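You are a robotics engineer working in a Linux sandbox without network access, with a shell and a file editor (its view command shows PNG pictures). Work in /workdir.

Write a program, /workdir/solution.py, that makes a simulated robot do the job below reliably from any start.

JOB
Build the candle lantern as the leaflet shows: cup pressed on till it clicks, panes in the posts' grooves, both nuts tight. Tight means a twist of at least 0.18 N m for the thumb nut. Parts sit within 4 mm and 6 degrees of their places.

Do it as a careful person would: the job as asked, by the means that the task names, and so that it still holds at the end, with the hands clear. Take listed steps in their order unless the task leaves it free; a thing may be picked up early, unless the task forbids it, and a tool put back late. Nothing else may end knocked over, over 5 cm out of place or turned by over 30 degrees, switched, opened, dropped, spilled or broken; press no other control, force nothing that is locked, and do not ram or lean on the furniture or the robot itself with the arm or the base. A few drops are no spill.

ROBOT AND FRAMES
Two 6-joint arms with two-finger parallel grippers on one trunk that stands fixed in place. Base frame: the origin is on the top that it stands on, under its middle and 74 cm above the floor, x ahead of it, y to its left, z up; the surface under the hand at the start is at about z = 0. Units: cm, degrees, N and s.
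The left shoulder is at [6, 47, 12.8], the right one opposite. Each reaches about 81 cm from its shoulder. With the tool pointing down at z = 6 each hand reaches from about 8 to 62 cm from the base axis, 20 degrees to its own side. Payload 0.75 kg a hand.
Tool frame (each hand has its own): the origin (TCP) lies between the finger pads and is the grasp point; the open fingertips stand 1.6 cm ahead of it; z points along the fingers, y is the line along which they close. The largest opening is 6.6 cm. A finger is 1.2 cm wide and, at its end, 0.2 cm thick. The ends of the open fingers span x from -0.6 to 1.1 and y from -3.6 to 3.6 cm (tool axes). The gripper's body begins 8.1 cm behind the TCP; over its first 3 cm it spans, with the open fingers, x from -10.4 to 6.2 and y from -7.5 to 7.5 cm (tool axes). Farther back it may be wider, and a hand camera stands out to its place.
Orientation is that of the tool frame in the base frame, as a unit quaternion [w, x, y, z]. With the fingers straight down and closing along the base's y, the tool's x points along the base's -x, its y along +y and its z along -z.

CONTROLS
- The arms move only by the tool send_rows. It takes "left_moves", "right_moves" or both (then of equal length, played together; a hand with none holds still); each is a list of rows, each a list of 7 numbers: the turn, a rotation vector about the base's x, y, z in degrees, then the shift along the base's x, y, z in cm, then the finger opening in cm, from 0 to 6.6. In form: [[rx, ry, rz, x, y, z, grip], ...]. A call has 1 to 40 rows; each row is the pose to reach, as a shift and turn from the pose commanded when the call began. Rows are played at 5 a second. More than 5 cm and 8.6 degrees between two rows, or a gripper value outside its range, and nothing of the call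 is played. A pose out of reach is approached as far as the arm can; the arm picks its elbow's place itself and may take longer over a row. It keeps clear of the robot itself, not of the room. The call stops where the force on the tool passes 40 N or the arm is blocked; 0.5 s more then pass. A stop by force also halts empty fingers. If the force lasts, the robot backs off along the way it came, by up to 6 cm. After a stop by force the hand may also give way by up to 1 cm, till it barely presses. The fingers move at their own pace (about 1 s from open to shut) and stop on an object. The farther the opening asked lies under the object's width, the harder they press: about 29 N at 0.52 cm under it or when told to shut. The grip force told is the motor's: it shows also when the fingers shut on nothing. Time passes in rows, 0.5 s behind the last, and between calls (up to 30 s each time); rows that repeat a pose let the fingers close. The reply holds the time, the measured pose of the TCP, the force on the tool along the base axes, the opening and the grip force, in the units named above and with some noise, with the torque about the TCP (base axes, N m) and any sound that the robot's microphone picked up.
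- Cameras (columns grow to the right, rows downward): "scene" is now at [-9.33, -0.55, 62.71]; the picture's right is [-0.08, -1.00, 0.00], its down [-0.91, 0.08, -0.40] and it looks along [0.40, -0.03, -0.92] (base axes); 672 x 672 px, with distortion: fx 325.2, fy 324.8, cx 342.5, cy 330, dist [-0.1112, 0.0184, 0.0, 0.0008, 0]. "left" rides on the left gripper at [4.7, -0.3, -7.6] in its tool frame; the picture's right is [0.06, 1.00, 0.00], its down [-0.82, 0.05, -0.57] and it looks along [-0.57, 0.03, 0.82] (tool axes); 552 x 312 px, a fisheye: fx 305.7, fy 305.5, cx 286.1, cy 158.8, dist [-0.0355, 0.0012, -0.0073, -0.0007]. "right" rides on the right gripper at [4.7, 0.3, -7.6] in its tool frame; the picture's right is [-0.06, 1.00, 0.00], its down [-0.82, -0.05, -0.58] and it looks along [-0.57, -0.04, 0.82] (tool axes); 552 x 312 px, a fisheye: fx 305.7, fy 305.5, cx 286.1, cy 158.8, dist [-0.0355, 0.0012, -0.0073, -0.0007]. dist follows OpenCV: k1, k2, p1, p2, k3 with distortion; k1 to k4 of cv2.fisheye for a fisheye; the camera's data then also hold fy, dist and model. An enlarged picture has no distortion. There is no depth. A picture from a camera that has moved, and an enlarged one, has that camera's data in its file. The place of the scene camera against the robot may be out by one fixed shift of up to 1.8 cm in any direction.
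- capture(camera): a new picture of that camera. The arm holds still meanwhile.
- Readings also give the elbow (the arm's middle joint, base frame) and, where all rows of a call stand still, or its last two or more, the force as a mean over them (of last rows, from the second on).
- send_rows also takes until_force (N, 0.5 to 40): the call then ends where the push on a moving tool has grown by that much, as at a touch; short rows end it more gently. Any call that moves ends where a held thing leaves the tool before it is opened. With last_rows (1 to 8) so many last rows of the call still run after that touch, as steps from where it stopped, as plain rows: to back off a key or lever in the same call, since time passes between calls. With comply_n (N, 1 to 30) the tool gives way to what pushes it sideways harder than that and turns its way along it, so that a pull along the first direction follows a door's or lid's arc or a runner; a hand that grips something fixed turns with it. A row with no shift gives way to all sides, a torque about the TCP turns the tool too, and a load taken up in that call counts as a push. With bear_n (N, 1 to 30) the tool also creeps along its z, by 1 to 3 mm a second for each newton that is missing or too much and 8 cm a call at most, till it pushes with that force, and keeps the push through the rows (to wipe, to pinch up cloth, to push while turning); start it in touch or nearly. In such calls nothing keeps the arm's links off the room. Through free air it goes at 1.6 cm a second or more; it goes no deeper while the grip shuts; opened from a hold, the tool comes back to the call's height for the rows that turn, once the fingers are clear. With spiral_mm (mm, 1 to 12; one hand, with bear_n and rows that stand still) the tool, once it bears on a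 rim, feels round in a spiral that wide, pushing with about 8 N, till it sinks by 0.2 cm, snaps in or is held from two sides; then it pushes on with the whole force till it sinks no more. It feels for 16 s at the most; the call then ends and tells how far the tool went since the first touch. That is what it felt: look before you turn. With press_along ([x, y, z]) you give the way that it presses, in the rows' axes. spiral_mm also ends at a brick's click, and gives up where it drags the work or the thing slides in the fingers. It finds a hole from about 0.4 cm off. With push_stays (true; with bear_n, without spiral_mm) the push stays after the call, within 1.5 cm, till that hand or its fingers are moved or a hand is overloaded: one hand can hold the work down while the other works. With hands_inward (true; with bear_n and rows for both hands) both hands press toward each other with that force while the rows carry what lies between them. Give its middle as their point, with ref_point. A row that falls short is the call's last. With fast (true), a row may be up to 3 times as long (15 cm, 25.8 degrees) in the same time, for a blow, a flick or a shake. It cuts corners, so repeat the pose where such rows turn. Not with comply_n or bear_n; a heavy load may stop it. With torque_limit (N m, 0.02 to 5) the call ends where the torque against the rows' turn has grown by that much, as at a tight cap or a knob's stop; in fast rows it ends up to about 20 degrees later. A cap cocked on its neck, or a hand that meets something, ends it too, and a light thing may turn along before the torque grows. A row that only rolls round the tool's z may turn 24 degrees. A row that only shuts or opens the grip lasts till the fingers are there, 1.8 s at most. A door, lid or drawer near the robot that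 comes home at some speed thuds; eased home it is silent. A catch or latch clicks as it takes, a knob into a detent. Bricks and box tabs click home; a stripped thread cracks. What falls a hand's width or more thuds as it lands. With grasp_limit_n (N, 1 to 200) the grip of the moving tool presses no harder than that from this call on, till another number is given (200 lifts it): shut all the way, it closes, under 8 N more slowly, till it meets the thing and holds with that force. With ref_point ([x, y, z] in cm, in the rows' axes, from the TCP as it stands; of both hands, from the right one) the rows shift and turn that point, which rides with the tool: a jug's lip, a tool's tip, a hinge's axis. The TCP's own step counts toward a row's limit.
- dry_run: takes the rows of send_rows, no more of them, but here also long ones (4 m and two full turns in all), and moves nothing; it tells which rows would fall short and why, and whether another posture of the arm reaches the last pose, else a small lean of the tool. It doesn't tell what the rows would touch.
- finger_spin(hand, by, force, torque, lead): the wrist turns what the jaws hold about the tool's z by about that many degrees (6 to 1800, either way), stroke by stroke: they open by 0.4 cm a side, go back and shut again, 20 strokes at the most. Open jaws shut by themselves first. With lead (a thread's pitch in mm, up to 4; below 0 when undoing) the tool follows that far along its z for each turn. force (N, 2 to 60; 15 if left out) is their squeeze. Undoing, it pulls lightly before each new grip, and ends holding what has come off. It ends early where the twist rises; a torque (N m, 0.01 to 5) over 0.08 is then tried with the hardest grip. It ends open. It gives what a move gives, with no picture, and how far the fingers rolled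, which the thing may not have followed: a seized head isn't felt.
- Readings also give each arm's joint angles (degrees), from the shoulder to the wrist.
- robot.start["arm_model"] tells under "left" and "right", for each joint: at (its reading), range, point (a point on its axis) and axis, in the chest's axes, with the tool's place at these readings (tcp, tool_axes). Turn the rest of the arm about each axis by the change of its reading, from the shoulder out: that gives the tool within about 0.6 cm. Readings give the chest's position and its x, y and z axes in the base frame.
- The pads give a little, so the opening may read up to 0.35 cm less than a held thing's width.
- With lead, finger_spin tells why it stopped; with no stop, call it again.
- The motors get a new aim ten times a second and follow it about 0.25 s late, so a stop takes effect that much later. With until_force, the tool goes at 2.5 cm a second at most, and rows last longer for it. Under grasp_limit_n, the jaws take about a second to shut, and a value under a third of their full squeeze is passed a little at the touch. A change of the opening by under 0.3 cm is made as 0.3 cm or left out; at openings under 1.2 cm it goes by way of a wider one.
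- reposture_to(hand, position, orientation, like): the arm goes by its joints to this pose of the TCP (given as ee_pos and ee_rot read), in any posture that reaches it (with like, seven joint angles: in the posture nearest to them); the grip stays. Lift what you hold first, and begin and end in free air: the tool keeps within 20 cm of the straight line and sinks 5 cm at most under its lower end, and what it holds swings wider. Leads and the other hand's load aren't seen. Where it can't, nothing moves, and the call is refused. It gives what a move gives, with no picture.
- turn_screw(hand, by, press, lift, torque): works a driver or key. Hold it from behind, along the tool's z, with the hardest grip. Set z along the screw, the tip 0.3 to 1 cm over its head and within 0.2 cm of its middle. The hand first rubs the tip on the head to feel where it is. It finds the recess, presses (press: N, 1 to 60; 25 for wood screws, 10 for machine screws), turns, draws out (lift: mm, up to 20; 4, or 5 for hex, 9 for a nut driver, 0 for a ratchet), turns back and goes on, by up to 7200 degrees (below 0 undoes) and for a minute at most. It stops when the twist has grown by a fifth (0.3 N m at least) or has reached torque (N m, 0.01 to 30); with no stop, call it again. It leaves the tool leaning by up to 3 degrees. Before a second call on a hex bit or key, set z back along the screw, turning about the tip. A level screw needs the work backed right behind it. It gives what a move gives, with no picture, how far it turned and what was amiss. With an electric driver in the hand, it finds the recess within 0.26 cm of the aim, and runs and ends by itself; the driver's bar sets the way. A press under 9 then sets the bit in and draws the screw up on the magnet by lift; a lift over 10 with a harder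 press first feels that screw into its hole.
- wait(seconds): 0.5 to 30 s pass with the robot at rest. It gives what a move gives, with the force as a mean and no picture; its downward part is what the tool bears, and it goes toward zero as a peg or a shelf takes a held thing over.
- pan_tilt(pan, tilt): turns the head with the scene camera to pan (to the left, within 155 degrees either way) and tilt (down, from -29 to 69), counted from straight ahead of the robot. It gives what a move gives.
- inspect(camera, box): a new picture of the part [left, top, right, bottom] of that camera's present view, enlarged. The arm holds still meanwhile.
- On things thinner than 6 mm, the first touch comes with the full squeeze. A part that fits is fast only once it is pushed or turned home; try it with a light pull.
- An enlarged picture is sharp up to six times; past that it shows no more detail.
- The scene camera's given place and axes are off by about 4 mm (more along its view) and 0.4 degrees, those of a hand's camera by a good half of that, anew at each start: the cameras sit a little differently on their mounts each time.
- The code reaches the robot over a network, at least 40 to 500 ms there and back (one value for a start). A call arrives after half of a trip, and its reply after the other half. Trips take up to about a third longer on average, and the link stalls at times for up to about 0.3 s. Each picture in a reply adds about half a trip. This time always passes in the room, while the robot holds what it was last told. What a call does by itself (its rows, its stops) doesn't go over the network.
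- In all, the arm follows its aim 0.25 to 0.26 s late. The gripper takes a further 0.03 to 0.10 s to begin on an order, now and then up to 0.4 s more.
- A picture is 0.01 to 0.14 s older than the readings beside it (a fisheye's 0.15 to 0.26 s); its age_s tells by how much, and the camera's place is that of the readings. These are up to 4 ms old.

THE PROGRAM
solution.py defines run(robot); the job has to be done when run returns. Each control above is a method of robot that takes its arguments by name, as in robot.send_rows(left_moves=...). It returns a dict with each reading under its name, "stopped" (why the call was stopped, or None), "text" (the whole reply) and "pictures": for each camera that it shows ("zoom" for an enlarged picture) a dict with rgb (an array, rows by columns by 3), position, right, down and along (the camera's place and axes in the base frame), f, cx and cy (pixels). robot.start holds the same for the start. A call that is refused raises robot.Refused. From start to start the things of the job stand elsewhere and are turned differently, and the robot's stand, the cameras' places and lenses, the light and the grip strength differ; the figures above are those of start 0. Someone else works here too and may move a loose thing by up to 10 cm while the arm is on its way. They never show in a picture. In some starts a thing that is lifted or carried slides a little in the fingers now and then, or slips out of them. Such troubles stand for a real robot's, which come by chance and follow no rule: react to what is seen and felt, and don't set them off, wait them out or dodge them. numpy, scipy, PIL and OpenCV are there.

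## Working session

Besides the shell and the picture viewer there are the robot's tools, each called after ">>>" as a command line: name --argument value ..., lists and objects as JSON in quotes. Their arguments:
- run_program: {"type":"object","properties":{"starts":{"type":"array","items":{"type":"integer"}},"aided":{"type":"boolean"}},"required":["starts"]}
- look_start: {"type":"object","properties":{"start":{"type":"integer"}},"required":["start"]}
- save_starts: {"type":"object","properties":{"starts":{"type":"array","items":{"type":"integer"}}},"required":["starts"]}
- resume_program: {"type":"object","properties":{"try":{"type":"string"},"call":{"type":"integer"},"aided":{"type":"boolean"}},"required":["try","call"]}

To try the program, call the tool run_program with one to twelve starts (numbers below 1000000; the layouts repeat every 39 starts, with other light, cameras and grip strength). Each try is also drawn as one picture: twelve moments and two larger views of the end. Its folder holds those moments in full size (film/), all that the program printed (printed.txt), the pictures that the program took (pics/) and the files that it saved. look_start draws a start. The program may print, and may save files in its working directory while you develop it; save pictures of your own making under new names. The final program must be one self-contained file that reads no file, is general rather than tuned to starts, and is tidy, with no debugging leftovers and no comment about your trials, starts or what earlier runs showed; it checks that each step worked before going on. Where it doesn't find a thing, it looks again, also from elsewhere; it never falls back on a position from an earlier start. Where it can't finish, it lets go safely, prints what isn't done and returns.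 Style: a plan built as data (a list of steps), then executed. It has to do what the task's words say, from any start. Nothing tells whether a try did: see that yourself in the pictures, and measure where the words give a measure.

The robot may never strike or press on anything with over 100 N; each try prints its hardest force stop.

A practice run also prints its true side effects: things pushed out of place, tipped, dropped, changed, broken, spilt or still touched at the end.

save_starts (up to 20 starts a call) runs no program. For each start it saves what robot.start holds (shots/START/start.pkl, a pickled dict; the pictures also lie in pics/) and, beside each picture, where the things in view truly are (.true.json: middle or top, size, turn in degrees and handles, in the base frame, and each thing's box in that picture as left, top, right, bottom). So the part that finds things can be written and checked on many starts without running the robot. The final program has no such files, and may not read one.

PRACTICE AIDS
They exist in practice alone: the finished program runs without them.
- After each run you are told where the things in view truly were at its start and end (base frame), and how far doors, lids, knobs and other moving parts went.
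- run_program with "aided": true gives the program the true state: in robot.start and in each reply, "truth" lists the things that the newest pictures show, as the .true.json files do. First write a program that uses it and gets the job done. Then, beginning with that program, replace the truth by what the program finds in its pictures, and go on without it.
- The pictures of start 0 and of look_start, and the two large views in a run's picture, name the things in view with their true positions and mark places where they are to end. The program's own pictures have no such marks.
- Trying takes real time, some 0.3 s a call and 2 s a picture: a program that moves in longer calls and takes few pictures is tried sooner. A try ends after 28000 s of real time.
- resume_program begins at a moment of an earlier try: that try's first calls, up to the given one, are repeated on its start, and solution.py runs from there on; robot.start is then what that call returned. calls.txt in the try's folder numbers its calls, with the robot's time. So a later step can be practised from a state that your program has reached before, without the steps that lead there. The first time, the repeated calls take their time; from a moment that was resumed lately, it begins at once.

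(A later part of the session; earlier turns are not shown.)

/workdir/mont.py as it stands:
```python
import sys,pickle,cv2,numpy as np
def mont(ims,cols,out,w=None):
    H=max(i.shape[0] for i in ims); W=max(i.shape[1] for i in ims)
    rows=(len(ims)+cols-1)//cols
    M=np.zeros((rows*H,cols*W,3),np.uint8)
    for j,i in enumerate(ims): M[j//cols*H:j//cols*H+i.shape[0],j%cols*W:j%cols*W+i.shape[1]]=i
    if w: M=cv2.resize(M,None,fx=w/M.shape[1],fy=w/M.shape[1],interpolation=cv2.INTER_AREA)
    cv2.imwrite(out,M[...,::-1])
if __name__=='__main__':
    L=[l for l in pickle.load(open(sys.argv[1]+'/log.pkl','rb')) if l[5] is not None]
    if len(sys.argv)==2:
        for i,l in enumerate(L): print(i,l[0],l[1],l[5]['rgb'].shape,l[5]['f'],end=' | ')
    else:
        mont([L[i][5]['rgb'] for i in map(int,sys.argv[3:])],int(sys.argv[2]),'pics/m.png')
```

```bash
cd /workdir && ls && wc -l src/*.py harness.py dev.py && cat src/a_geom.py src/b_shape.py src/c_parts.py
```

```text
__pycache__
cal5.pkl
cal5left.pkl
cal5right.pkl
dev.py
explib.py
harness.py
kin0.py
mont.py
ov.py
parfit.py
pics
plot.py
runs
shots
solution.py
src
start0
t1.py
t10.py
t11.py
t12.py
t2.py
t3.py
t4.py
t5.py
t6.py
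t7.py
t8.py
t9.py
tab.py
   79 src/a_geom.py
  140 src/b_shape.py
  177 src/c_parts.py
  295 src/d_view.py
  135 src/e_kin.py
  138 src/f_arm.py
   88 src/g_plan.py
   61 src/h_sight.py
  234 src/j_job.py
  101 src/k_build.py
   71 harness.py
   25 dev.py
 1544 total
from functools import cache, cached_property
from itertools import product

import cv2
import numpy as np
from scipy.sparse.csgraph import dijkstra
from scipy.spatial.transform import Rotation

X, Y, Z = np.eye(3)


# ---------------------------------------------------------------- geometry (cm, degrees)

def rot(vector):
    """Rotation matrix of a rotation vector in degrees."""
    return cv2.Rodrigues(np.radians(np.asarray(vector, float)))[0]


def turn_of(matrix):
    """Rotation vector, in degrees, of a rotation matrix or a pose."""
    return Rotation.from_matrix(matrix[:3, :3]).as_rotvec(degrees=True)


def pose(place=(0, 0, 0), axes=np.eye(3)):
    result = np.eye(4)
    result[:3, :3], result[:3, 3] = axes, place
    return result


def flat(x, y, yaw=0.0, z=0.0):
    """Pose of an upright thing."""
    return pose((x, y, z), rot(yaw * Z))


def inv(frame):
    return pose(-frame[:3, :3].T @ frame[:3, 3], frame[:3, :3].T)


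def apply(frame, points):
    return np.asarray(points, float) @ frame[:3, :3].T + frame[:3, 3]


def shifted(frame, shift):
    return pose(frame[:3, 3] + shift, frame[:3, :3])


def yaw_of(frame):
    return np.degrees(np.arctan2(frame[1, 0], frame[0, 0]))


def lean_of(frame):
    return np.degrees(np.arccos(np.clip(frame[2, 2], -1, 1)))


def wrap(angle, period=360.0):
    return (angle + period / 2) % period - period / 2


def length(vector):
    return np.linalg.norm(vector, axis=-1)


def unit(vector):
    return vector / np.maximum(length(vector), 1e-9)[..., None]


def offset(goal, frame):
    """Shift and turn, in the world's axes, that take frame to goal."""
    return np.r_[goal[:3, 3] - frame[:3, 3], turn_of(goal[:3, :3] @ frame[:3, :3].T)]


def moved(frame, step):
    """Inverse of offset."""
    return pose(frame[:3, 3] + step[:3], rot(step[3:]) @ frame[:3, :3])


def hand_down(heading, tilt=0.0):
    """Tool axes: fingers down, camera looking along heading, fingertips swung that way by tilt."""
    return rot(heading * Z) @ rot(-tilt * Y) @ np.diag([-1.0, 1.0, -1.0])


# ---------------------------------------------------------------- shapes

def oblong(half_x, half_y, z, x=0.0, y=0.0):
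    return np.array([[x + a * half_x, y + b * half_y, z] for a, b in ((-1, -1), (1, -1), (1, 1), (-1, 1))])


def ring(radius, z, x=0.0, y=0.0, sides=20):
    angles = np.arange(sides) * 2 * np.pi / sides
    return np.c_[x + radius * np.cos(angles), y + radius * np.sin(angles), np.full(sides, z)]


class Shape:
    """A thing's outline: edges that pictures show, and convex solids that hide what is behind them."""

    def __init__(self):
        self.edges = np.zeros((0, 14))  # two ends, the two faces' normals, outline only, weight
        self.solids = []                # planes (normal, distance) of each solid
        self.corners = []
        self.clear = False              # glass hides nothing

    def line(self, start, end, normal, other=None, outline=False, weight=1.0):
        other = normal if other is None else other
        self.edges = np.vstack([self.edges, np.r_[start, end, normal, other, outline, weight]])
        return self

    def loop(self, points, normal=Z, weight=1.0):
        for start, end in zip(points, np.roll(points, -1, 0)):
            self.line(start, end, normal, weight=weight)
        return self

    def block(self, low, high, weights=(1.0, 1.0, 1.0), solid=True):
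        """A solid between two polygons; weights are for its lower rim, its sides and its upper rim."""
        count = len(low)
        middle = np.r_[low, high].mean(0)
        after = np.roll(np.arange(count), -1)
        normals = unit(np.vstack([np.cross(low[after] - low, high - low),
                                  np.cross(low[1] - low[0], low[2] - low[1]),
                                  np.cross(high[1] - high[0], high[2] - high[1])]))
        anchors = np.vstack([low, low[:1], high[:1]])
        normals *= np.sign(np.sum(normals * (anchors - middle), 1))[:, None]
        for i, j in enumerate(after):
            if weights[0]:
                self.line(low[i], low[j], normals[i], normals[-2], weight=weights[0])
            if weights[1]:
                self.line(low[j], high[j], normals[i], normals[j], count > 8, weights[1])
            if weights[2]:
                self.line(high[i], high[j], normals[i], normals[-1], weight=weights[2])
        if solid:
            self.solids.append(np.c_[normals, np.sum(normals * anchors, 1)])
            self.corners.append(np.r_[low, high])
        return self

    def box(self, half_x, half_y, bottom, top, x=0.0, y=0.0, **options):
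        return self.block(oblong(half_x, half_y, bottom, x, y), oblong(half_x, half_y, top, x, y), **options)

    def round(self, radius, bottom, top, x=0.0, y=0.0, sides=20, **options):
        return self.block(ring(radius, bottom, x, y, sides), ring(radius, top, x, y, sides), **options)

    def hides(self, points, eye, margin=-0.03):
        """Which of the points a solid hides from the eye (all in the shape's own frame)."""
        hidden = np.zeros(len(points), bool)
        for planes in () if self.clear else self.solids:
            at_point = points @ planes[:, :3].T - planes[:, 3] - margin
            at_eye = planes[:, :3] @ eye - planes[:, 3] - margin
            slope = at_eye - at_point
            crossing = -at_point / np.where(np.abs(slope) < 1e-9, 1e-9, slope)
            enters = np.where(slope < 0, crossing, 0).max(1).clip(0)
            leaves = np.where(slope >= 0, crossing, 1).min(1).clip(None, 1)
            hidden |= enters < leaves
        return hidden

    @cached_property
    def cloud(self):
        """Points along the edges of its solids."""
        points = []
        for corners in self.corners:
            low, high = np.split(corners, 2)
            for start, end in zip(np.r_[low, high, low], np.r_[np.roll(low, 1, 0), np.roll(high, 1, 0), high]):
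                points.append(np.linspace(start, end, int(length(end - start) / 0.9) + 1, endpoint=False))
        return np.vstack(points)

    @cached_property
    def bounds(self):
        """The middle and the half sides of the box around it."""
        low, high = self.cloud.min(0), self.cloud.max(0)
        return (low + high) / 2, (high - low) / 2

    @cached_property
    def planes(self):
        return np.vstack(self.solids), np.cumsum([0] + [len(solid) for solid in self.solids[:-1]])

    def distance(self, points):
        """How near the nearest of the points (in its own frame) comes, up to FAR."""
        middle, half = self.bounds
        points = points[np.all(np.abs(points - middle) < half + FAR, 1)]
        if not len(points):
            return FAR
        planes, starts = self.planes
        return min(FAR, np.maximum.reduceat(points @ planes[:, :3].T - planes[:, 3], starts, 1).min())


FAR = 3.0


def gap(shape, frame, other, other_frame):
    """The distance between two shapes, up to FAR; below zero where they overlap."""
    between = inv(other_frame) @ frame
    (middle, half), (other_middle, other_half) = shape.bounds, other.bounds
    if np.any(np.abs(apply(between, middle) - other_middle) > other_half + np.abs(between[:3, :3]) @ half + FAR):
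        return FAR
    return min(other.distance(apply(between, shape.cloud)), shape.distance(apply(inv(between), other.cloud)))


class Body:
    """Something with a pose: free in the room, or riding on a parent (a hand, the lantern's base)."""

    def __init__(self, name, shape=None, local=np.eye(4), parent=None):
        self.name, self.shape, self.local, self.parent = name, shape, local.copy(), parent

    @property
    def pose(self):
        return self.local if self.parent is None else self.parent.pose @ self.local

    @pose.setter
    def pose(self, value):
        self.local = value.copy() if self.parent is None else inv(self.parent.pose) @ value

    @property
    def place(self):
        return self.pose[:3, 3]

    def attach(self, parent):
        now = self.pose
        self.parent = parent
        self.pose = now

    def rides_on(self, other):
        return self is other or (self.parent is not None and self.parent.rides_on(other))


# ---------------------------------------------------------------- the kit's parts (origin: middle of the foot)

BOARD = 2.2       # thickness of the base
SOCKET = 4.8      # the posts' sockets, from the base's middle
ROD = 8.5         # the rods, from the base's middle
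ROD_TOP = 19.0
POST = 13.0       # a post between its shoulders
TENON = 1.5
PANE = 12.9
FRAME = 1.6
CORNERS = ((1, 1), (-1, 1), (-1, -1), (1, -1))


def base_shape():
    shape = Shape().box(10, 6.8, 0, BOARD, weights=(0.3, 0.5, 1))
    for a, b in CORNERS:
        shape.loop(oblong(0.54, 0.54, BOARD, a * SOCKET, b * SOCKET), weight=1.5)
    for x in (-ROD, ROD):
        shape.round(0.29, BOARD + 0.3, ROD_TOP - 0.05, x, sides=12, weights=(0, 0.6, 1))
        shape.round(0.59, BOARD, BOARD + 0.3, x, sides=6, weights=(0.3, 0, 1))
    return shape.round(0.38, BOARD, BOARD + 0.7, sides=12)


def frame_shape():
    shape = Shape().box(10, 6.8, 0, FRAME, weights=(0.3, 0.5, 1), solid=False)
    for side in (-1, 1):
        shape.box(3.5, 6.8, 0, FRAME, x=6.5 * side, weights=(0, 0, 0))
        shape.box(3.2, 1.9, 0, FRAME, y=4.9 * side, weights=(0, 0, 0))
        shape.loop(ring(0.4, FRAME, side * ROD, sides=12), weight=1.5)
    for a, b in CORNERS:
        shape.loop(oblong(0.59, 0.59, FRAME, a * SOCKET, b * SOCKET), weight=1.5)
    return shape.loop(oblong(3.0, 3.0, FRAME))


def post_shape(grooves=True):
    """A post; its grooves are in the faces that look along +x and +y."""
    shape = Shape().box(1.09, 1.09, 0, POST)
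    for shoulder, way in ((POST, 1), (0, -1)):
        neck = shoulder + way * (TENON - 0.15)
        shape.box(0.5, 0.5, shoulder, neck, weights=(0.5, 1, 1))
        shape.block(oblong(0.5, 0.5, neck), oblong(0.35, 0.35, shoulder + way * TENON), weights=(0, 0, 0.7))
    if grooves:
        for out, across in ((X, Y), (Y, X)):
            for side in (-0.25, 0.25):
                lip = 1.09 * out + side * across
                shape.line(lip, lip + POST * Z, out, weight=0.7)
                shape.line(lip + POST * Z, 0.5 * out + side * across + POST * Z, Z)
    return shape


def pane_shape():
    shape = Shape().box(4.15, 0.16, 0, PANE)
    shape.clear = True
    return shape


def cup_shape():
    shape = Shape().round(2.8, 0, 0.25, sides=32, weights=(0.4, 0, 1))
    shape.round(0.9, 0.25, 1.25, weights=(0, 0.5, 0)).round(1.41, 1.25, 3.4, weights=(0.4, 1, 1))
    return shape.loop(ring(1.13, 3.4))


def candle_shape():
    shape = Shape().round(1.05, 0.2, 6.7).round(0.08, 7.0, 7.77, sides=10, weights=(0, 0.3, 1))
    return shape.block(ring(1.05, 6.7), ring(0.75, 7.0), weights=(0, 0, 0.3))


def hood_shape():
    shape = Shape().box(2.85, 2.85, 0, 0.8, weights=(0, 0, 0)).box(3.9, 3.9, 0.8, 1.1, weights=(0.5, 0, 1))
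    shape.block(oblong(3.9, 3.9, 1.1), oblong(1.4, 1.4, 3.22), weights=(0, 1, 1))
    shape.round(1.29, 3.22, 5.0, weights=(0.3, 0.7, 0))
    return shape.block(ring(1.62, 5.0), ring(0.1, 5.6), weights=(1, 0, 0))


def strap_shape():
    shape = Shape()
    for side in (-1, 1):
        shape.box(2.27, 1.1, 0, 0.25, side * 7.43, weights=(0.5, 0, 1))
        shape.loop(ring(0.41, 0.25, side * ROD, sides=12))
    half = np.array([(5.31, 0.25), (5.13, 4.5), (3.96, 6.5), (1.81, 7.48)])
    arch = np.r_[half, half[::-1] * [-1, 1]]
    for start, end in zip(arch, arch[1:]):
        out = unit(end - start)[::-1] * [0.115, -0.115]
        side = np.array([start - out, start + out, end + out, end - out])
        shape.block(np.insert(side, 1, -0.9, 1), np.insert(side, 1, 0.9, 1), weights=(0.7, 0, 0.7))
    return shape


def nut_shape():
    shape = Shape().round(0.75, 0, 0.5, sides=12, weights=(0, 0, 0)).round(1.28, 0.5, 1.6, weights=(0.7, 1, 1))
    return shape.loop(ring(0.34, 1.6, sides=12), weight=2)


def rack_shape(half_x, half_y, height):
    return Shape().box(half_x, half_y, 0, height, weights=(0.3, 0.5, 1))


def finger_outline():
    """The edges of the open fingers that their own camera sees."""
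    shape = Shape()
    for side in (-1, 1):
        near, far = np.array([0.86, 3.3 * side, 1.58]), np.array([-0.15, 3.3 * side, 1.58])
        shape.line(near, far, -Z, weight=2).line(far, far + [-0.67, 0, -4], -Z)
        shape.line(near + 0.05 * side * Y, near + [0.425, 1.45 * side, -2.5], -Z)
    return shape


@cache
def hand_shape(opening):
    """The gripper's solids in its tool frame."""
    shape, none = Shape(), (0, 0, 0)
    for side in (-1, 1):
        inner = side * opening / 2
        shape.block(oblong(0.58, 0.13, 1.62, 0.35, inner + side * 0.1),
                    oblong(1.9, 1.2, -4.6, 0.55, inner + side * 1.17), weights=none)
        shape.box(2.2, 1.1, -8.1, -4.6, 0.3, inner + side * 1.6, weights=none)
    shape.box(2.6, 7.5, -10.8, -8.1, weights=none).box(3.0, 2.6, -21, -10.8, weights=none)
    return shape.box(3.9, 2.4, -13.5, -8.1, -6.5, weights=none)


def limb_shape(half, span):
    return Shape().box(half, half, -half, span + half, weights=(0, 0, 0))


def pedestal_shape():
    shape = Shape().round(11.0, 0, 1.2, sides=8, weights=(0, 0, 0)).round(7.5, 0, 14, sides=8, weights=(0, 0, 0))
    return shape.box(7, 6, 0, 7, x=-13, weights=(0, 0, 0))


def mast_shape(head):
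    shape = Shape().round(5.7, 0, 2.5, sides=12, weights=(0, 0, 0))
    return shape.block(oblong(3, 3, 0), oblong(3, 3, head[2] - 8, head[0] - 3, head[1]), weights=(0, 0, 0))


WIDE = 6.6  # the hand's largest opening
PAD = 0.25  # the middle of the finger pads, along the tool's x


class Kind:
    """A kind of part: its shape, the turn that leaves it looking the same, and how it is gripped."""

    def __init__(self, name, shape, period, width=0.0, points=(), every=15, depth=0.0):
        self.name, self.shape, self.period, self.width, self.depth = name, shape, period, width, depth
        self.holds = list(product(np.array(points, float), range(0, 360, every)))
        self.round = period == 15
        self.opening = min(width + 2.0, WIDE)
        self.height = shape.cloud[:, 2].max()
        self.point = np.array([PAD, 0, depth])  # where the hand holds it, in the tool's frame

    def grips(self, tilt):
        """Poses of the tool in the part's frame."""
        return [pose(point, hand_down(heading, tilt)) @ pose(-self.point) for point, heading in self.holds]

    def clear_of(self, tool, spare=1.0):
        """The tool drawn back from a grip until the fingertips are off the part."""
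        return tool @ pose(-(self.height - self.holds[0][0][2] - self.depth + 1.6 + spare) * Z)


BASE = Kind("base", base_shape(), 180)
CUP = Kind("cup", cup_shape(), 15, 2.82, [(0, 0, 2.4)], depth=0.5)
CANDLE = Kind("candle", candle_shape(), 15, 2.1, [(0, 0, 5.6)], depth=0.3)
CORNER_POST = Kind("post", post_shape(), 360, 2.18, [(0, 0, 11.3)], 90)
GLASS = Kind("pane", pane_shape(), 180, 0.3, [(0, 0, 10.4)], 180)
TOP_FRAME = Kind("frame", frame_shape(), 180, 3.8, [(0, 4.9, 0.9), (0, -4.9, 0.9)], 180, 0.95)
HOOD = Kind("hood", hood_shape(), 90, 3.24, [(0, 0, 4.6)], depth=0.4)
STRAP = Kind("strap", strap_shape(), 180, 1.8, [(0, 0, 7.5)], 180, 0.3)
NUT = Kind("nut", nut_shape(), 15, 2.54, [(0, 0, 1.1)], depth=0.95)
POST_RACK = Kind("post rack", rack_shape(2.17, 11.0, 2.0), 180)
PANE_RACK = Kind("pane rack", rack_shape(5.2, 10.0, 2.73), 180)


class Part(Body):
    def __init__(self, kind, frame):
        super().__init__(kind.name, kind.shape, frame)
        self.kind = kind
```

```bash
cd /workdir && cat src/d_view.py src/e_kin.py
```

```text
# ---------------------------------------------------------------- pictures

def camera_pose(picture):
    axes = np.array([picture["right"], picture["down"], picture["along"]], float).T
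    return pose(picture["position"], Rotation.from_matrix(axes).as_matrix())


class Lens:
    def __init__(self, picture):
        self.focal = np.array([picture["f"], picture.get("fy", picture["f"])])
        self.centre = np.array([picture["cx"], picture["cy"]])
        self.size = np.array(picture["rgb"].shape[1::-1])
        self.model = picture.get("model")
        self.dist = np.asarray(picture.get("dist", np.zeros(5)), float)

    def project(self, points):
        """Pixels of points given in the camera's frame."""
        plane = points[..., :2] / np.maximum(points[..., 2:], 1e-3)
        k = self.dist
        if self.model == "fisheye":
            radius = np.maximum(length(plane), 1e-9)[..., None]
            a = np.minimum(np.arctan(radius), 1.3)
            plane = plane / radius * a * (1 + k[0] * a**2 + k[1] * a**4 + k[2] * a**6 + k[3] * a**8)
        elif self.model:
            plane = plane.clip(-3, 3)
            x, y = plane[..., 0], plane[..., 1]
            r2 = x * x + y * y
            gain = 1 + k[0] * r2 + k[1] * r2**2 + k[4] * r2**3
            plane = np.stack([x * gain + 2 * k[2] * x * y + k[3] * (r2 + 2 * x * x),
                              y * gain + 2 * k[3] * x * y + k[2] * (r2 + 2 * y * y)], -1)
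        return plane * self.focal + self.centre - PIXEL_CENTRE

    def rays(self, pixels):
        """Directions, in the camera's frame, of pixels."""
        pixels = np.asarray(pixels, float).reshape(-1, 1, 2) + PIXEL_CENTRE
        matrix = np.array([[self.focal[0], 0, self.centre[0]], [0, self.focal[1], self.centre[1]], [0, 0, 1]])
        undo = cv2.fisheye.undistortPoints if self.model == "fisheye" else cv2.undistortPoints
        plane = undo(pixels, matrix, self.dist).reshape(-1, 2)
        return unit(np.c_[plane, np.ones(len(plane))])


PIXEL_CENTRE = 0.5


class View:
    """A picture, and the camera (a Body) that took it."""

    def __init__(self, picture, camera):
        self.rgb, self.lens, self.camera = picture["rgb"], Lens(picture), camera
        light = cv2.GaussianBlur(np.sqrt(self.rgb.astype(np.float32) + 12) * 16, (0, 0), 0.8)
        self.slopes = [cv2.Sobel(light, cv2.CV_32F, *order, ksize=3) / 8 for order in ((1, 0), (0, 1))]
        self._maps = {}

    def project(self, points):
        return self.lens.project(apply(inv(self.camera.pose), points))

    def inside(self, pixels, margin=3):
        return np.all((pixels > margin) & (pixels < self.lens.size - 1 - margin), -1)

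    def on_level(self, pixels, z):
        """Where the pixels' rays meet the level z."""
        eye = self.camera.pose
        rays = self.lens.rays(pixels) @ eye[:3, :3].T
        return eye[:3, 3] + rays * ((z - eye[2, 3]) / np.minimum(rays[:, 2], -1e-3))[:, None]

    def colours(self, points):
        pixels = np.rint(self.project(points)).astype(int).clip(0, self.lens.size - 1)
        return self.rgb[pixels[..., 1], pixels[..., 0]].astype(float)

    def hidden(self, points, bodies):
        hidden = np.zeros(len(points), bool)
        for body in bodies:
            back = inv(body.pose)
            hidden |= body.shape.hides(apply(back, points), apply(back, self.camera.place))
        return hidden

    def samples(self, body, screens, spacing=5.0):
        """Points along the body's visible edges: place and direction (its own frame) and weight."""
        edges, frame = body.shape.edges, body.pose
        eye = apply(inv(frame), self.camera.place)
        facing = [np.sum(unit(eye - edges[:, :3]) * edges[:, k:k + 3], 1) for k in (6, 9)]
        edges = edges[np.where(edges[:, 12] > 0, facing[0] * facing[1] < 0, np.maximum(*facing) > 0.03)]
        span = length(self.project(apply(frame, edges[:, :3])) - self.project(apply(frame, edges[:, 3:6])))
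        counts = np.clip(np.rint(span / spacing), 1, 40).astype(int)
        index = np.repeat(np.arange(len(edges)), counts)
        share = (np.arange(len(index)) - np.repeat(np.cumsum(counts) - counts, counts) + 1.0) / (counts[index] + 1)
        along = (edges[:, 3:6] - edges[:, :3])[index]
        points = edges[index, :3] + along * share[:, None]
        weights = edges[index, 13] * np.minimum(span / counts / spacing, 1.0)[index]
        world = apply(frame, points)
        keep = self.inside(self.project(world)) & (apply(inv(self.camera.pose), world)[:, 2] > 2)
        keep[keep] = ~self.hidden(world[keep], {body, *screens})
        return points[keep], unit(along[keep]), weights[keep]

    def normals(self, points, directions):
        """Pixels of edge points, and the direction across the edge there."""
        pixels = self.project(points)
        along = unit(self.project(points + 0.02 * directions) - pixels)
        return pixels, np.stack([-along[..., 1], along[..., 0]], -1)

    def profiles(self, pixels, normals, reach):
        """Strength of edges that run the right way, sampled across each edge point."""
        steps = np.arange(-reach, reach + 1, dtype=np.float32)
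        along = np.c_[normals[:, 1], -normals[:, 0]]
        total = [0, 0]
        for side in (-1.5, 0, 1.5):
            grid = ((pixels + side * along)[:, None] + steps[None, :, None] * normals[:, None]).astype(np.float32)
            total = [t + cv2.remap(s, grid, None, cv2.INTER_LINEAR) / 3 for t, s in zip(total, self.slopes)]
        across, lengthwise = [length(total[0] * n[:, None, :1] + total[1] * n[:, None, 1:]) for n in (normals, along)]
        return np.sqrt(np.maximum(across**2 - lengthwise**2, 0))

    def edge_maps(self, blur):
        """For eight directions, how near each pixel is to an edge of that direction (0 to 1)."""
        if blur not in self._maps:
            maps = []
            for angle in np.arange(8) * np.pi / 8:
                c, s = float(np.cos(angle)), float(np.sin(angle))
                across = (c * self.slopes[0] + s * self.slopes[1])**2
                lengthwise = (c * self.slopes[1] - s * self.slopes[0])**2
                strength = np.sqrt(np.maximum(across.sum(2) - 3 * lengthwise.sum(2), 0))
                strength = strength**2 / (strength**2 + EDGE_LEVEL**2)
                wide = cv2.dilate(strength, np.ones((2 * (blur // 2) + 1,) * 2, np.uint8))
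                maps.append(np.pad(cv2.GaussianBlur(wide, (0, 0), 0.3 + blur / 2), 1))
            self._maps[blur] = np.array(maps)
        return self._maps[blur]

    def edge_scores(self, pixels, normals, blur):
        bins = np.rint(np.arctan2(normals[..., 1], normals[..., 0]) * 8 / np.pi).astype(int) % 8
        cells = (np.rint(pixels) + 1).clip(0, self.lens.size + 1).astype(int)
        return self.edge_maps(blur)[bins, cells[..., 1], cells[..., 0]]


EDGE_LEVEL = 4.0


# ---------------------------------------------------------------- fitting shapes to pictures

class Loose:
    """A body whose pose a fit may change, with how far (cm, degrees) about its pivot it is likely to be out."""

    def __init__(self, body, shift=0.0, turn=0.0, pivot=(0, 0, 0), axes=np.eye(3), doubt=None):
        self.body, self.pivot = body, pose(pivot)
        spread = np.r_[np.ones(3) * shift, np.ones(3) * turn].clip(1e-4)
        self.root = np.kron(np.eye(2), axes) * spread if doubt is None else np.linalg.cholesky(doubt)
        self.first = body.local.copy()

    def frame(self):
        return self.body.pose @ self.pivot

    def step(self, amount):
        self.body.pose = moved(self.frame(), self.root @ amount) @ inv(self.pivot)

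    def strain(self):
        """How far it has gone, in units of the likely error."""
        first = self.first if self.body.parent is None else self.body.parent.pose @ self.first
        return np.linalg.solve(self.root, offset(self.frame(), first @ self.pivot))

    def undo(self):
        self.body.local = self.first.copy()


class Trace:
    """The edge points of one body in one view."""

    def __init__(self, view, body, screens, spacing=5.0):
        self.view, self.body = view, body
        self.points, self.directions, self.weights = view.samples(body, screens, spacing)

    def locate(self):
        frame = self.body.pose
        self.world = apply(frame, self.points)
        self.pixels, self.normals = self.view.normals(self.world, self.directions @ frame[:3, :3].T)

    def flow(self, loose):
        """Pixel motion of each point for each unit of each loose body's error."""
        eye = inv(self.view.camera.pose)
        local = apply(eye, self.world)
        jacobian = np.stack([self.view.lens.project(local + 0.01 * axis) - self.pixels for axis in eye[:3, :3].T], -1)
        blocks = []
        for item in loose:
            sign = int(self.body.rides_on(item.body)) - int(self.view.camera.rides_on(item.body))
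            lever = np.radians(np.cross((self.world - item.frame()[:3, 3])[:, None], jacobian))
            blocks.append(sign * 100 * np.concatenate([jacobian, lever], 2) @ item.root)
        return np.concatenate(blocks, 2)

    def match(self, reach, width):
        """For each point: the distance to the likeliest edge across it, and how clear that edge is."""
        strength = self.view.profiles(self.pixels, self.normals, reach + 1)
        left, mid, right = strength[:, :-2], strength[:, 1:-1], strength[:, 2:]
        places = np.arange(-reach, reach + 1) + (0.5 * (left - right) / np.minimum(left - 2 * mid + right, -1e-6)).clip(-1, 1)
        clear = ((mid >= left) & (mid > right)) * mid**2 / (mid**2 + EDGE_LEVEL**2)
        best = np.argmax(clear * mid**0.3 * np.exp(-0.5 * (places / width)**2), 1)
        rows = np.arange(len(best))
        return places[rows, best], clear[rows, best]


class Fit:
    """Moves loose bodies until their shapes' edges lie on the pictures' edges."""

    def __init__(self, views, bodies, loose, screens=()):
        self.views, self.bodies, self.loose = views, bodies, loose
        self.screens = [*bodies, *screens]
        self.support, self.seen, self.doubt = {}, {}, None

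    def traces(self, spacing=5.0):
        traces = [Trace(view, body, self.screens, spacing) for view in self.views for body in self.bodies]
        return [trace for trace in traces if len(trace.points) > 2]

    def state(self):
        return [item.body.local.copy() for item in self.loose]

    def restore(self, state):
        for item, local in zip(self.loose, state):
            item.body.local = local.copy()

    def step(self, amount):
        for k, item in enumerate(self.loose):
            item.step(amount[6 * k:6 * k + 6])

    def refine(self, widths=(4, 3, 2, 1.5, 1, 1), traces=None):
        traces = self.traces() if traces is None else traces
        size = 6 * len(self.loose)
        for width in widths:
            normal, pull = np.eye(size), -np.concatenate([item.strain() for item in self.loose])
            self.support = dict.fromkeys(self.bodies, 0.0)
            self.seen = dict.fromkeys(self.bodies, 1e-6)
            for trace in traces:
                trace.locate()
                miss, clear = trace.match(int(2 * width + 1), width)
                rows = np.einsum("ni,nij->nj", trace.normals, trace.flow(self.loose))
                weight = trace.weights * clear / (1 + (miss / (0.8 * width))**2)**2 / (1.2 * width)**2
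                normal += rows.T @ (rows * weight[:, None])
                pull += rows.T @ (miss * weight)
                self.support[trace.body] += np.sum(trace.weights * clear * np.exp(-0.5 * miss**2))
                self.seen[trace.body] += trace.weights.sum()
            self.doubt = np.linalg.inv(normal)
            self.step(self.doubt @ pull)
        return self

    def quality(self, body=None):
        """The share of a body's expected edges (or of all) that the pictures bear out."""
        bodies = self.bodies if body is None else [body]
        return sum(self.support[b] for b in bodies) / sum(self.seen[b] for b in bodies)

    def search(self, tries=3000, keep=5):
        """Try many poses within the likely error, refine the best few, and stay with the best."""
        traces = self.traces(7.0)
        if not traces:
            return self.refine(traces=traces)
        for trace in traces:
            trace.locate()
        start, size = self.state(), 6 * len(self.loose)
        flows = [trace.flow(self.loose) for trace in traces]
        picks = [np.linspace(0, len(t.points) - 1, min(len(t.points), 120)).astype(int) for t in traces]
        total = sum(trace.weights.sum() for trace in traces)

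        def score(amounts, blur):
            result = -0.003 * np.sum(amounts**2, 1)
            for trace, flow, pick in zip(traces, flows, picks):
                pixels = trace.pixels[pick] + (amounts @ flow[pick].reshape(-1, size).T).reshape(len(amounts), -1, 2)
                hits = trace.view.edge_scores(pixels, trace.normals[pick], blur) @ trace.weights[pick]
                result = result + hits * len(trace.points) / len(pick) / total
            return result

        stacked = np.concatenate([flow.reshape(-1, size) for flow in flows])
        power, ways = np.linalg.eigh(2 * stacked.T @ stacked / len(stacked))
        sway = np.sqrt(power.clip(1e-9))
        random = np.random.default_rng(0)
        amounts = np.vstack([np.zeros(size), 1.2 * random.standard_normal((tries, size))])
        blur = int(np.clip(sway.max() / 5, 2, 8))
        scores = score(amounts, blur)
        seeds = []
        for index in np.argsort(-scores):
            if all(length((amounts[index] - seed) @ ways * sway) > 1.5 * blur for seed in seeds):
                seeds.append(amounts[index])
                if len(seeds) == 3 * keep:
                    break
        seeds = np.array(seeds)
        for stride, blur in ((blur, blur), (blur / 2, blur), (2.5, 2), (1.5, 2), (1.0, 2)):
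            jumps = random.standard_normal((len(seeds), 60, size)) * np.minimum(0.5, 0.6 * stride / sway) @ ways.T
            jumps[:, 0] = 0
            trials = seeds[:, None] + jumps
            scores = score(trials.reshape(-1, size), blur).reshape(len(seeds), -1)
            seeds = trials[np.arange(len(seeds)), scores.argmax(1)]
        results = []
        for seed in seeds[np.argsort(-scores.max(1))[:keep]]:
            self.restore(start)
            self.step(seed)
            self.refine((3, 2, 1.5, 1), traces)
            strain = np.concatenate([item.strain() for item in self.loose])
            results.append((self.quality() - 0.003 * strain @ strain, self.state()))
        self.restore(max(results, key=lambda result: result[0])[1])
        return self.refine((2, 1.5, 1, 1))


# ---------------------------------------------------------------- an arm's geometry

def quaternion_pose(place, quaternion):
    return pose(place, Rotation.from_quat(np.roll(quaternion, -1)).as_matrix())


class Linkage:
    """Waist, shoulder, elbow, forearm roll, wrist and tool roll, with the errors of their readings."""

    STRETCH = 59.0  # farthest that the wrist is taken from the shoulder
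    DRIFT = np.r_[[0.06] * 3, [0.15] * 3]  # what the model of the errors leaves unexplained

    def __init__(self, start, side):
        model, used = start["arm_model"][side], [0, 1, 3, 4, 5, 6]
        points = np.array(model["point"]) + start["chest position"]
        mirror = np.sign(model["axis"][0][2])
        self.signs = np.array([mirror, 1, 1, mirror, 1, mirror])
        self.used = used
        self.limits = np.array(model["range"])[used]
        self.shoulder = points[1]
        upper = points[3] - points[1]
        self.lengths = length(np.array([upper, points[5] - points[3], model["tcp"] - np.array(model["point"][5])]))
        outward = np.cross(model["axis"][1], Z)
        self.bend = np.degrees(np.arctan2(upper @ outward, upper[2])) - model["at"][1]
        # errors: six joint zeros, four sags, the shoulder's pose, the tool's pose, the drift
        self.errors = np.zeros(28)
        self.doubt = np.diag(np.r_[1.0, 1.0, 1.0, 2.5, 2.5, 3.5, [0.6] * 4, 1.0, 1.0, 0.2, [0.5] * 3,
                                   [0.06] * 3, [0.4] * 3, self.DRIFT]**2)
        self.last_look = None

    def chain(self, joints):
        """The tool's pose, and a point on each joint's axis and that axis."""
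        waist = rot(joints[0] * Z)
        elbow = self.shoulder + waist @ rot((joints[1] + self.bend) * Y)[:, 2] * self.lengths[0]
        forearm = waist @ rot((joints[1] + joints[2]) * Y)
        wrist = elbow + forearm[:, 2] * self.lengths[1]
        rolled = forearm @ rot(joints[3] * Z)
        tool = rolled @ rot(joints[4] * Y) @ rot(joints[5] * Z)
        points = np.array([self.shoulder, self.shoulder, elbow, wrist, wrist, wrist])
        axes = np.array([Z, waist[:, 1], waist[:, 1], forearm[:, 2], rolled[:, 1], tool[:, 2]])
        return pose(wrist + tool[:, 2] * self.lengths[2], tool), points, axes

    def told(self, joints):
        """The pose that the robot reports at these joint angles."""
        return self.chain(joints)[0]

    def limb_poses(self, joints):
        """Poses of the upper arm and the forearm, with z along them."""
        _, points, axes = self.chain(joints)
        ways = unit(np.diff(points[1:4], axis=0))
        return [pose(point, np.c_[np.cross(axes[1], way), axes[1], way]) for point, way in zip(points[1:3], ways)]

    def rows_for(self, start, end, stride):
        """How many rows the way between two postures takes."""
        steps = [self.jacobian(joints) @ (end - start) for joints in (start, (start + end) / 2, end)]
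        return int(max(max(length(step[:3]), length(step[3:]) / 2) for step in steps) / stride) + 1

    def jacobian(self, joints):
        tool, points, axes = self.chain(joints)
        return np.vstack([np.radians(np.cross(axes, tool[:3, 3] - points)).T, axes.T])

    def real(self, joints, errors=None):
        """Where the tool really is at these joint angles."""
        errors = self.errors if errors is None else errors
        load = np.degrees(self.jacobian(joints)[2]) / 50
        tool = self.told(joints + errors[:6] + load * np.r_[0, errors[6:10], 0])
        stand = pose(self.shoulder)
        return moved(moved(stand, errors[10:16]) @ inv(stand) @ tool @ moved(np.eye(4), errors[16:22]), errors[22:])

    def sensitivity(self, joints):
        now = self.real(joints)
        return np.array([offset(self.real(joints, self.errors + 0.01 * step), now) for step in np.eye(28)]).T * 100

    def expect(self, joints):
        """Get ready for a look from these joint angles; gives the covariance of the tool's pose."""
        travel = 99.0 if self.last_look is None else length(joints - self.last_look)
        keep = np.r_[np.ones(22), np.full(6, 0.9 * np.exp(-travel / 15))]
        self.errors *= keep
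        self.doubt = self.doubt * np.outer(keep, keep) + np.diag(np.r_[np.zeros(22), self.DRIFT**2] * (1 - keep**2))
        self.last_look = joints
        rows = self.sensitivity(joints)
        return rows @ self.doubt @ rows.T

    def learn(self, joints, seen, doubt):
        """Take in the tool's pose, and its covariance, as a look has corrected them."""
        rows = self.sensitivity(joints)
        before = rows @ self.doubt @ rows.T
        gain = self.doubt @ rows.T @ np.linalg.inv(before)
        self.doubt = self.doubt - gain @ (before - doubt) @ gain.T
        for _ in range(2):
            self.errors = self.errors + gain @ offset(seen, self.real(joints))

    def joints_told(self, goal, stretch=None):
        """Joint angles at which the robot reports this pose, or None where it is out of reach."""
        wrist = goal[:3, 3] - goal[:3, 2] * self.lengths[2] - self.shoulder
        span, (upper, fore, _) = length(wrist), self.lengths
        if not 8 < span < (stretch or upper + fore):
            return None
        waist = np.degrees(np.arctan2(wrist[1], wrist[0]))
        slope = np.degrees(np.arctan2(length(wrist[:2]), wrist[2]))
        first = slope - np.degrees(np.arccos((upper**2 + span**2 - fore**2) / (2 * upper * span))) - self.bend
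        second = slope + np.degrees(np.arccos((fore**2 + span**2 - upper**2) / (2 * fore * span)))
        rest = (rot(waist * Z) @ rot(second * Y)).T @ goal[:3, :3]
        wrist_angles = np.degrees([np.arctan2(rest[1, 2], rest[0, 2]), np.arccos(np.clip(rest[2, 2], -1, 1)),
                                   np.arctan2(rest[2, 1], -rest[2, 0])])
        return np.r_[waist, first, second - first, wrist_angles]

    def allowed(self, joints, spare=4.0):
        return (joints is not None and np.all(joints > self.limits[:, 0] + spare)
                and np.all(joints < self.limits[:, 1] - spare) and abs(joints[3]) < 110 and joints[4] > 12)

    def solve(self, goal, stretch=STRETCH):
        """Joint angles that really put the tool at goal, or None."""
        joints = self.joints_told(goal)
        for _ in range(3):
            if joints is None:
                return None
            told = goal @ inv(self.real(joints)) @ self.told(joints)
            joints = self.joints_told(told)
        if joints is None or self.joints_told(told, stretch) is None:
            return None
        return joints if self.allowed(joints) else None

    def sharpen(self, joints, reported):
        """Joint angles near the given ones that agree with a reported pose."""
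        scale = np.r_[[1 / 0.007] * 3, [1 / 0.04] * 3]
        rows = np.vstack([self.jacobian(joints) * scale[:, None], np.eye(6) / 0.1])
        gaps = np.r_[offset(reported, self.told(joints)) * scale, np.zeros(6)]
        return joints + np.linalg.lstsq(rows, gaps, rcond=None)[0]

    def read(self, reply, side):
        joints = np.array(reply[side + "_joint angles"])[self.used] * self.signs
        return self.sharpen(joints, quaternion_pose(reply[side + "_ee_pos"], reply[side + "_ee_rot"]))
```

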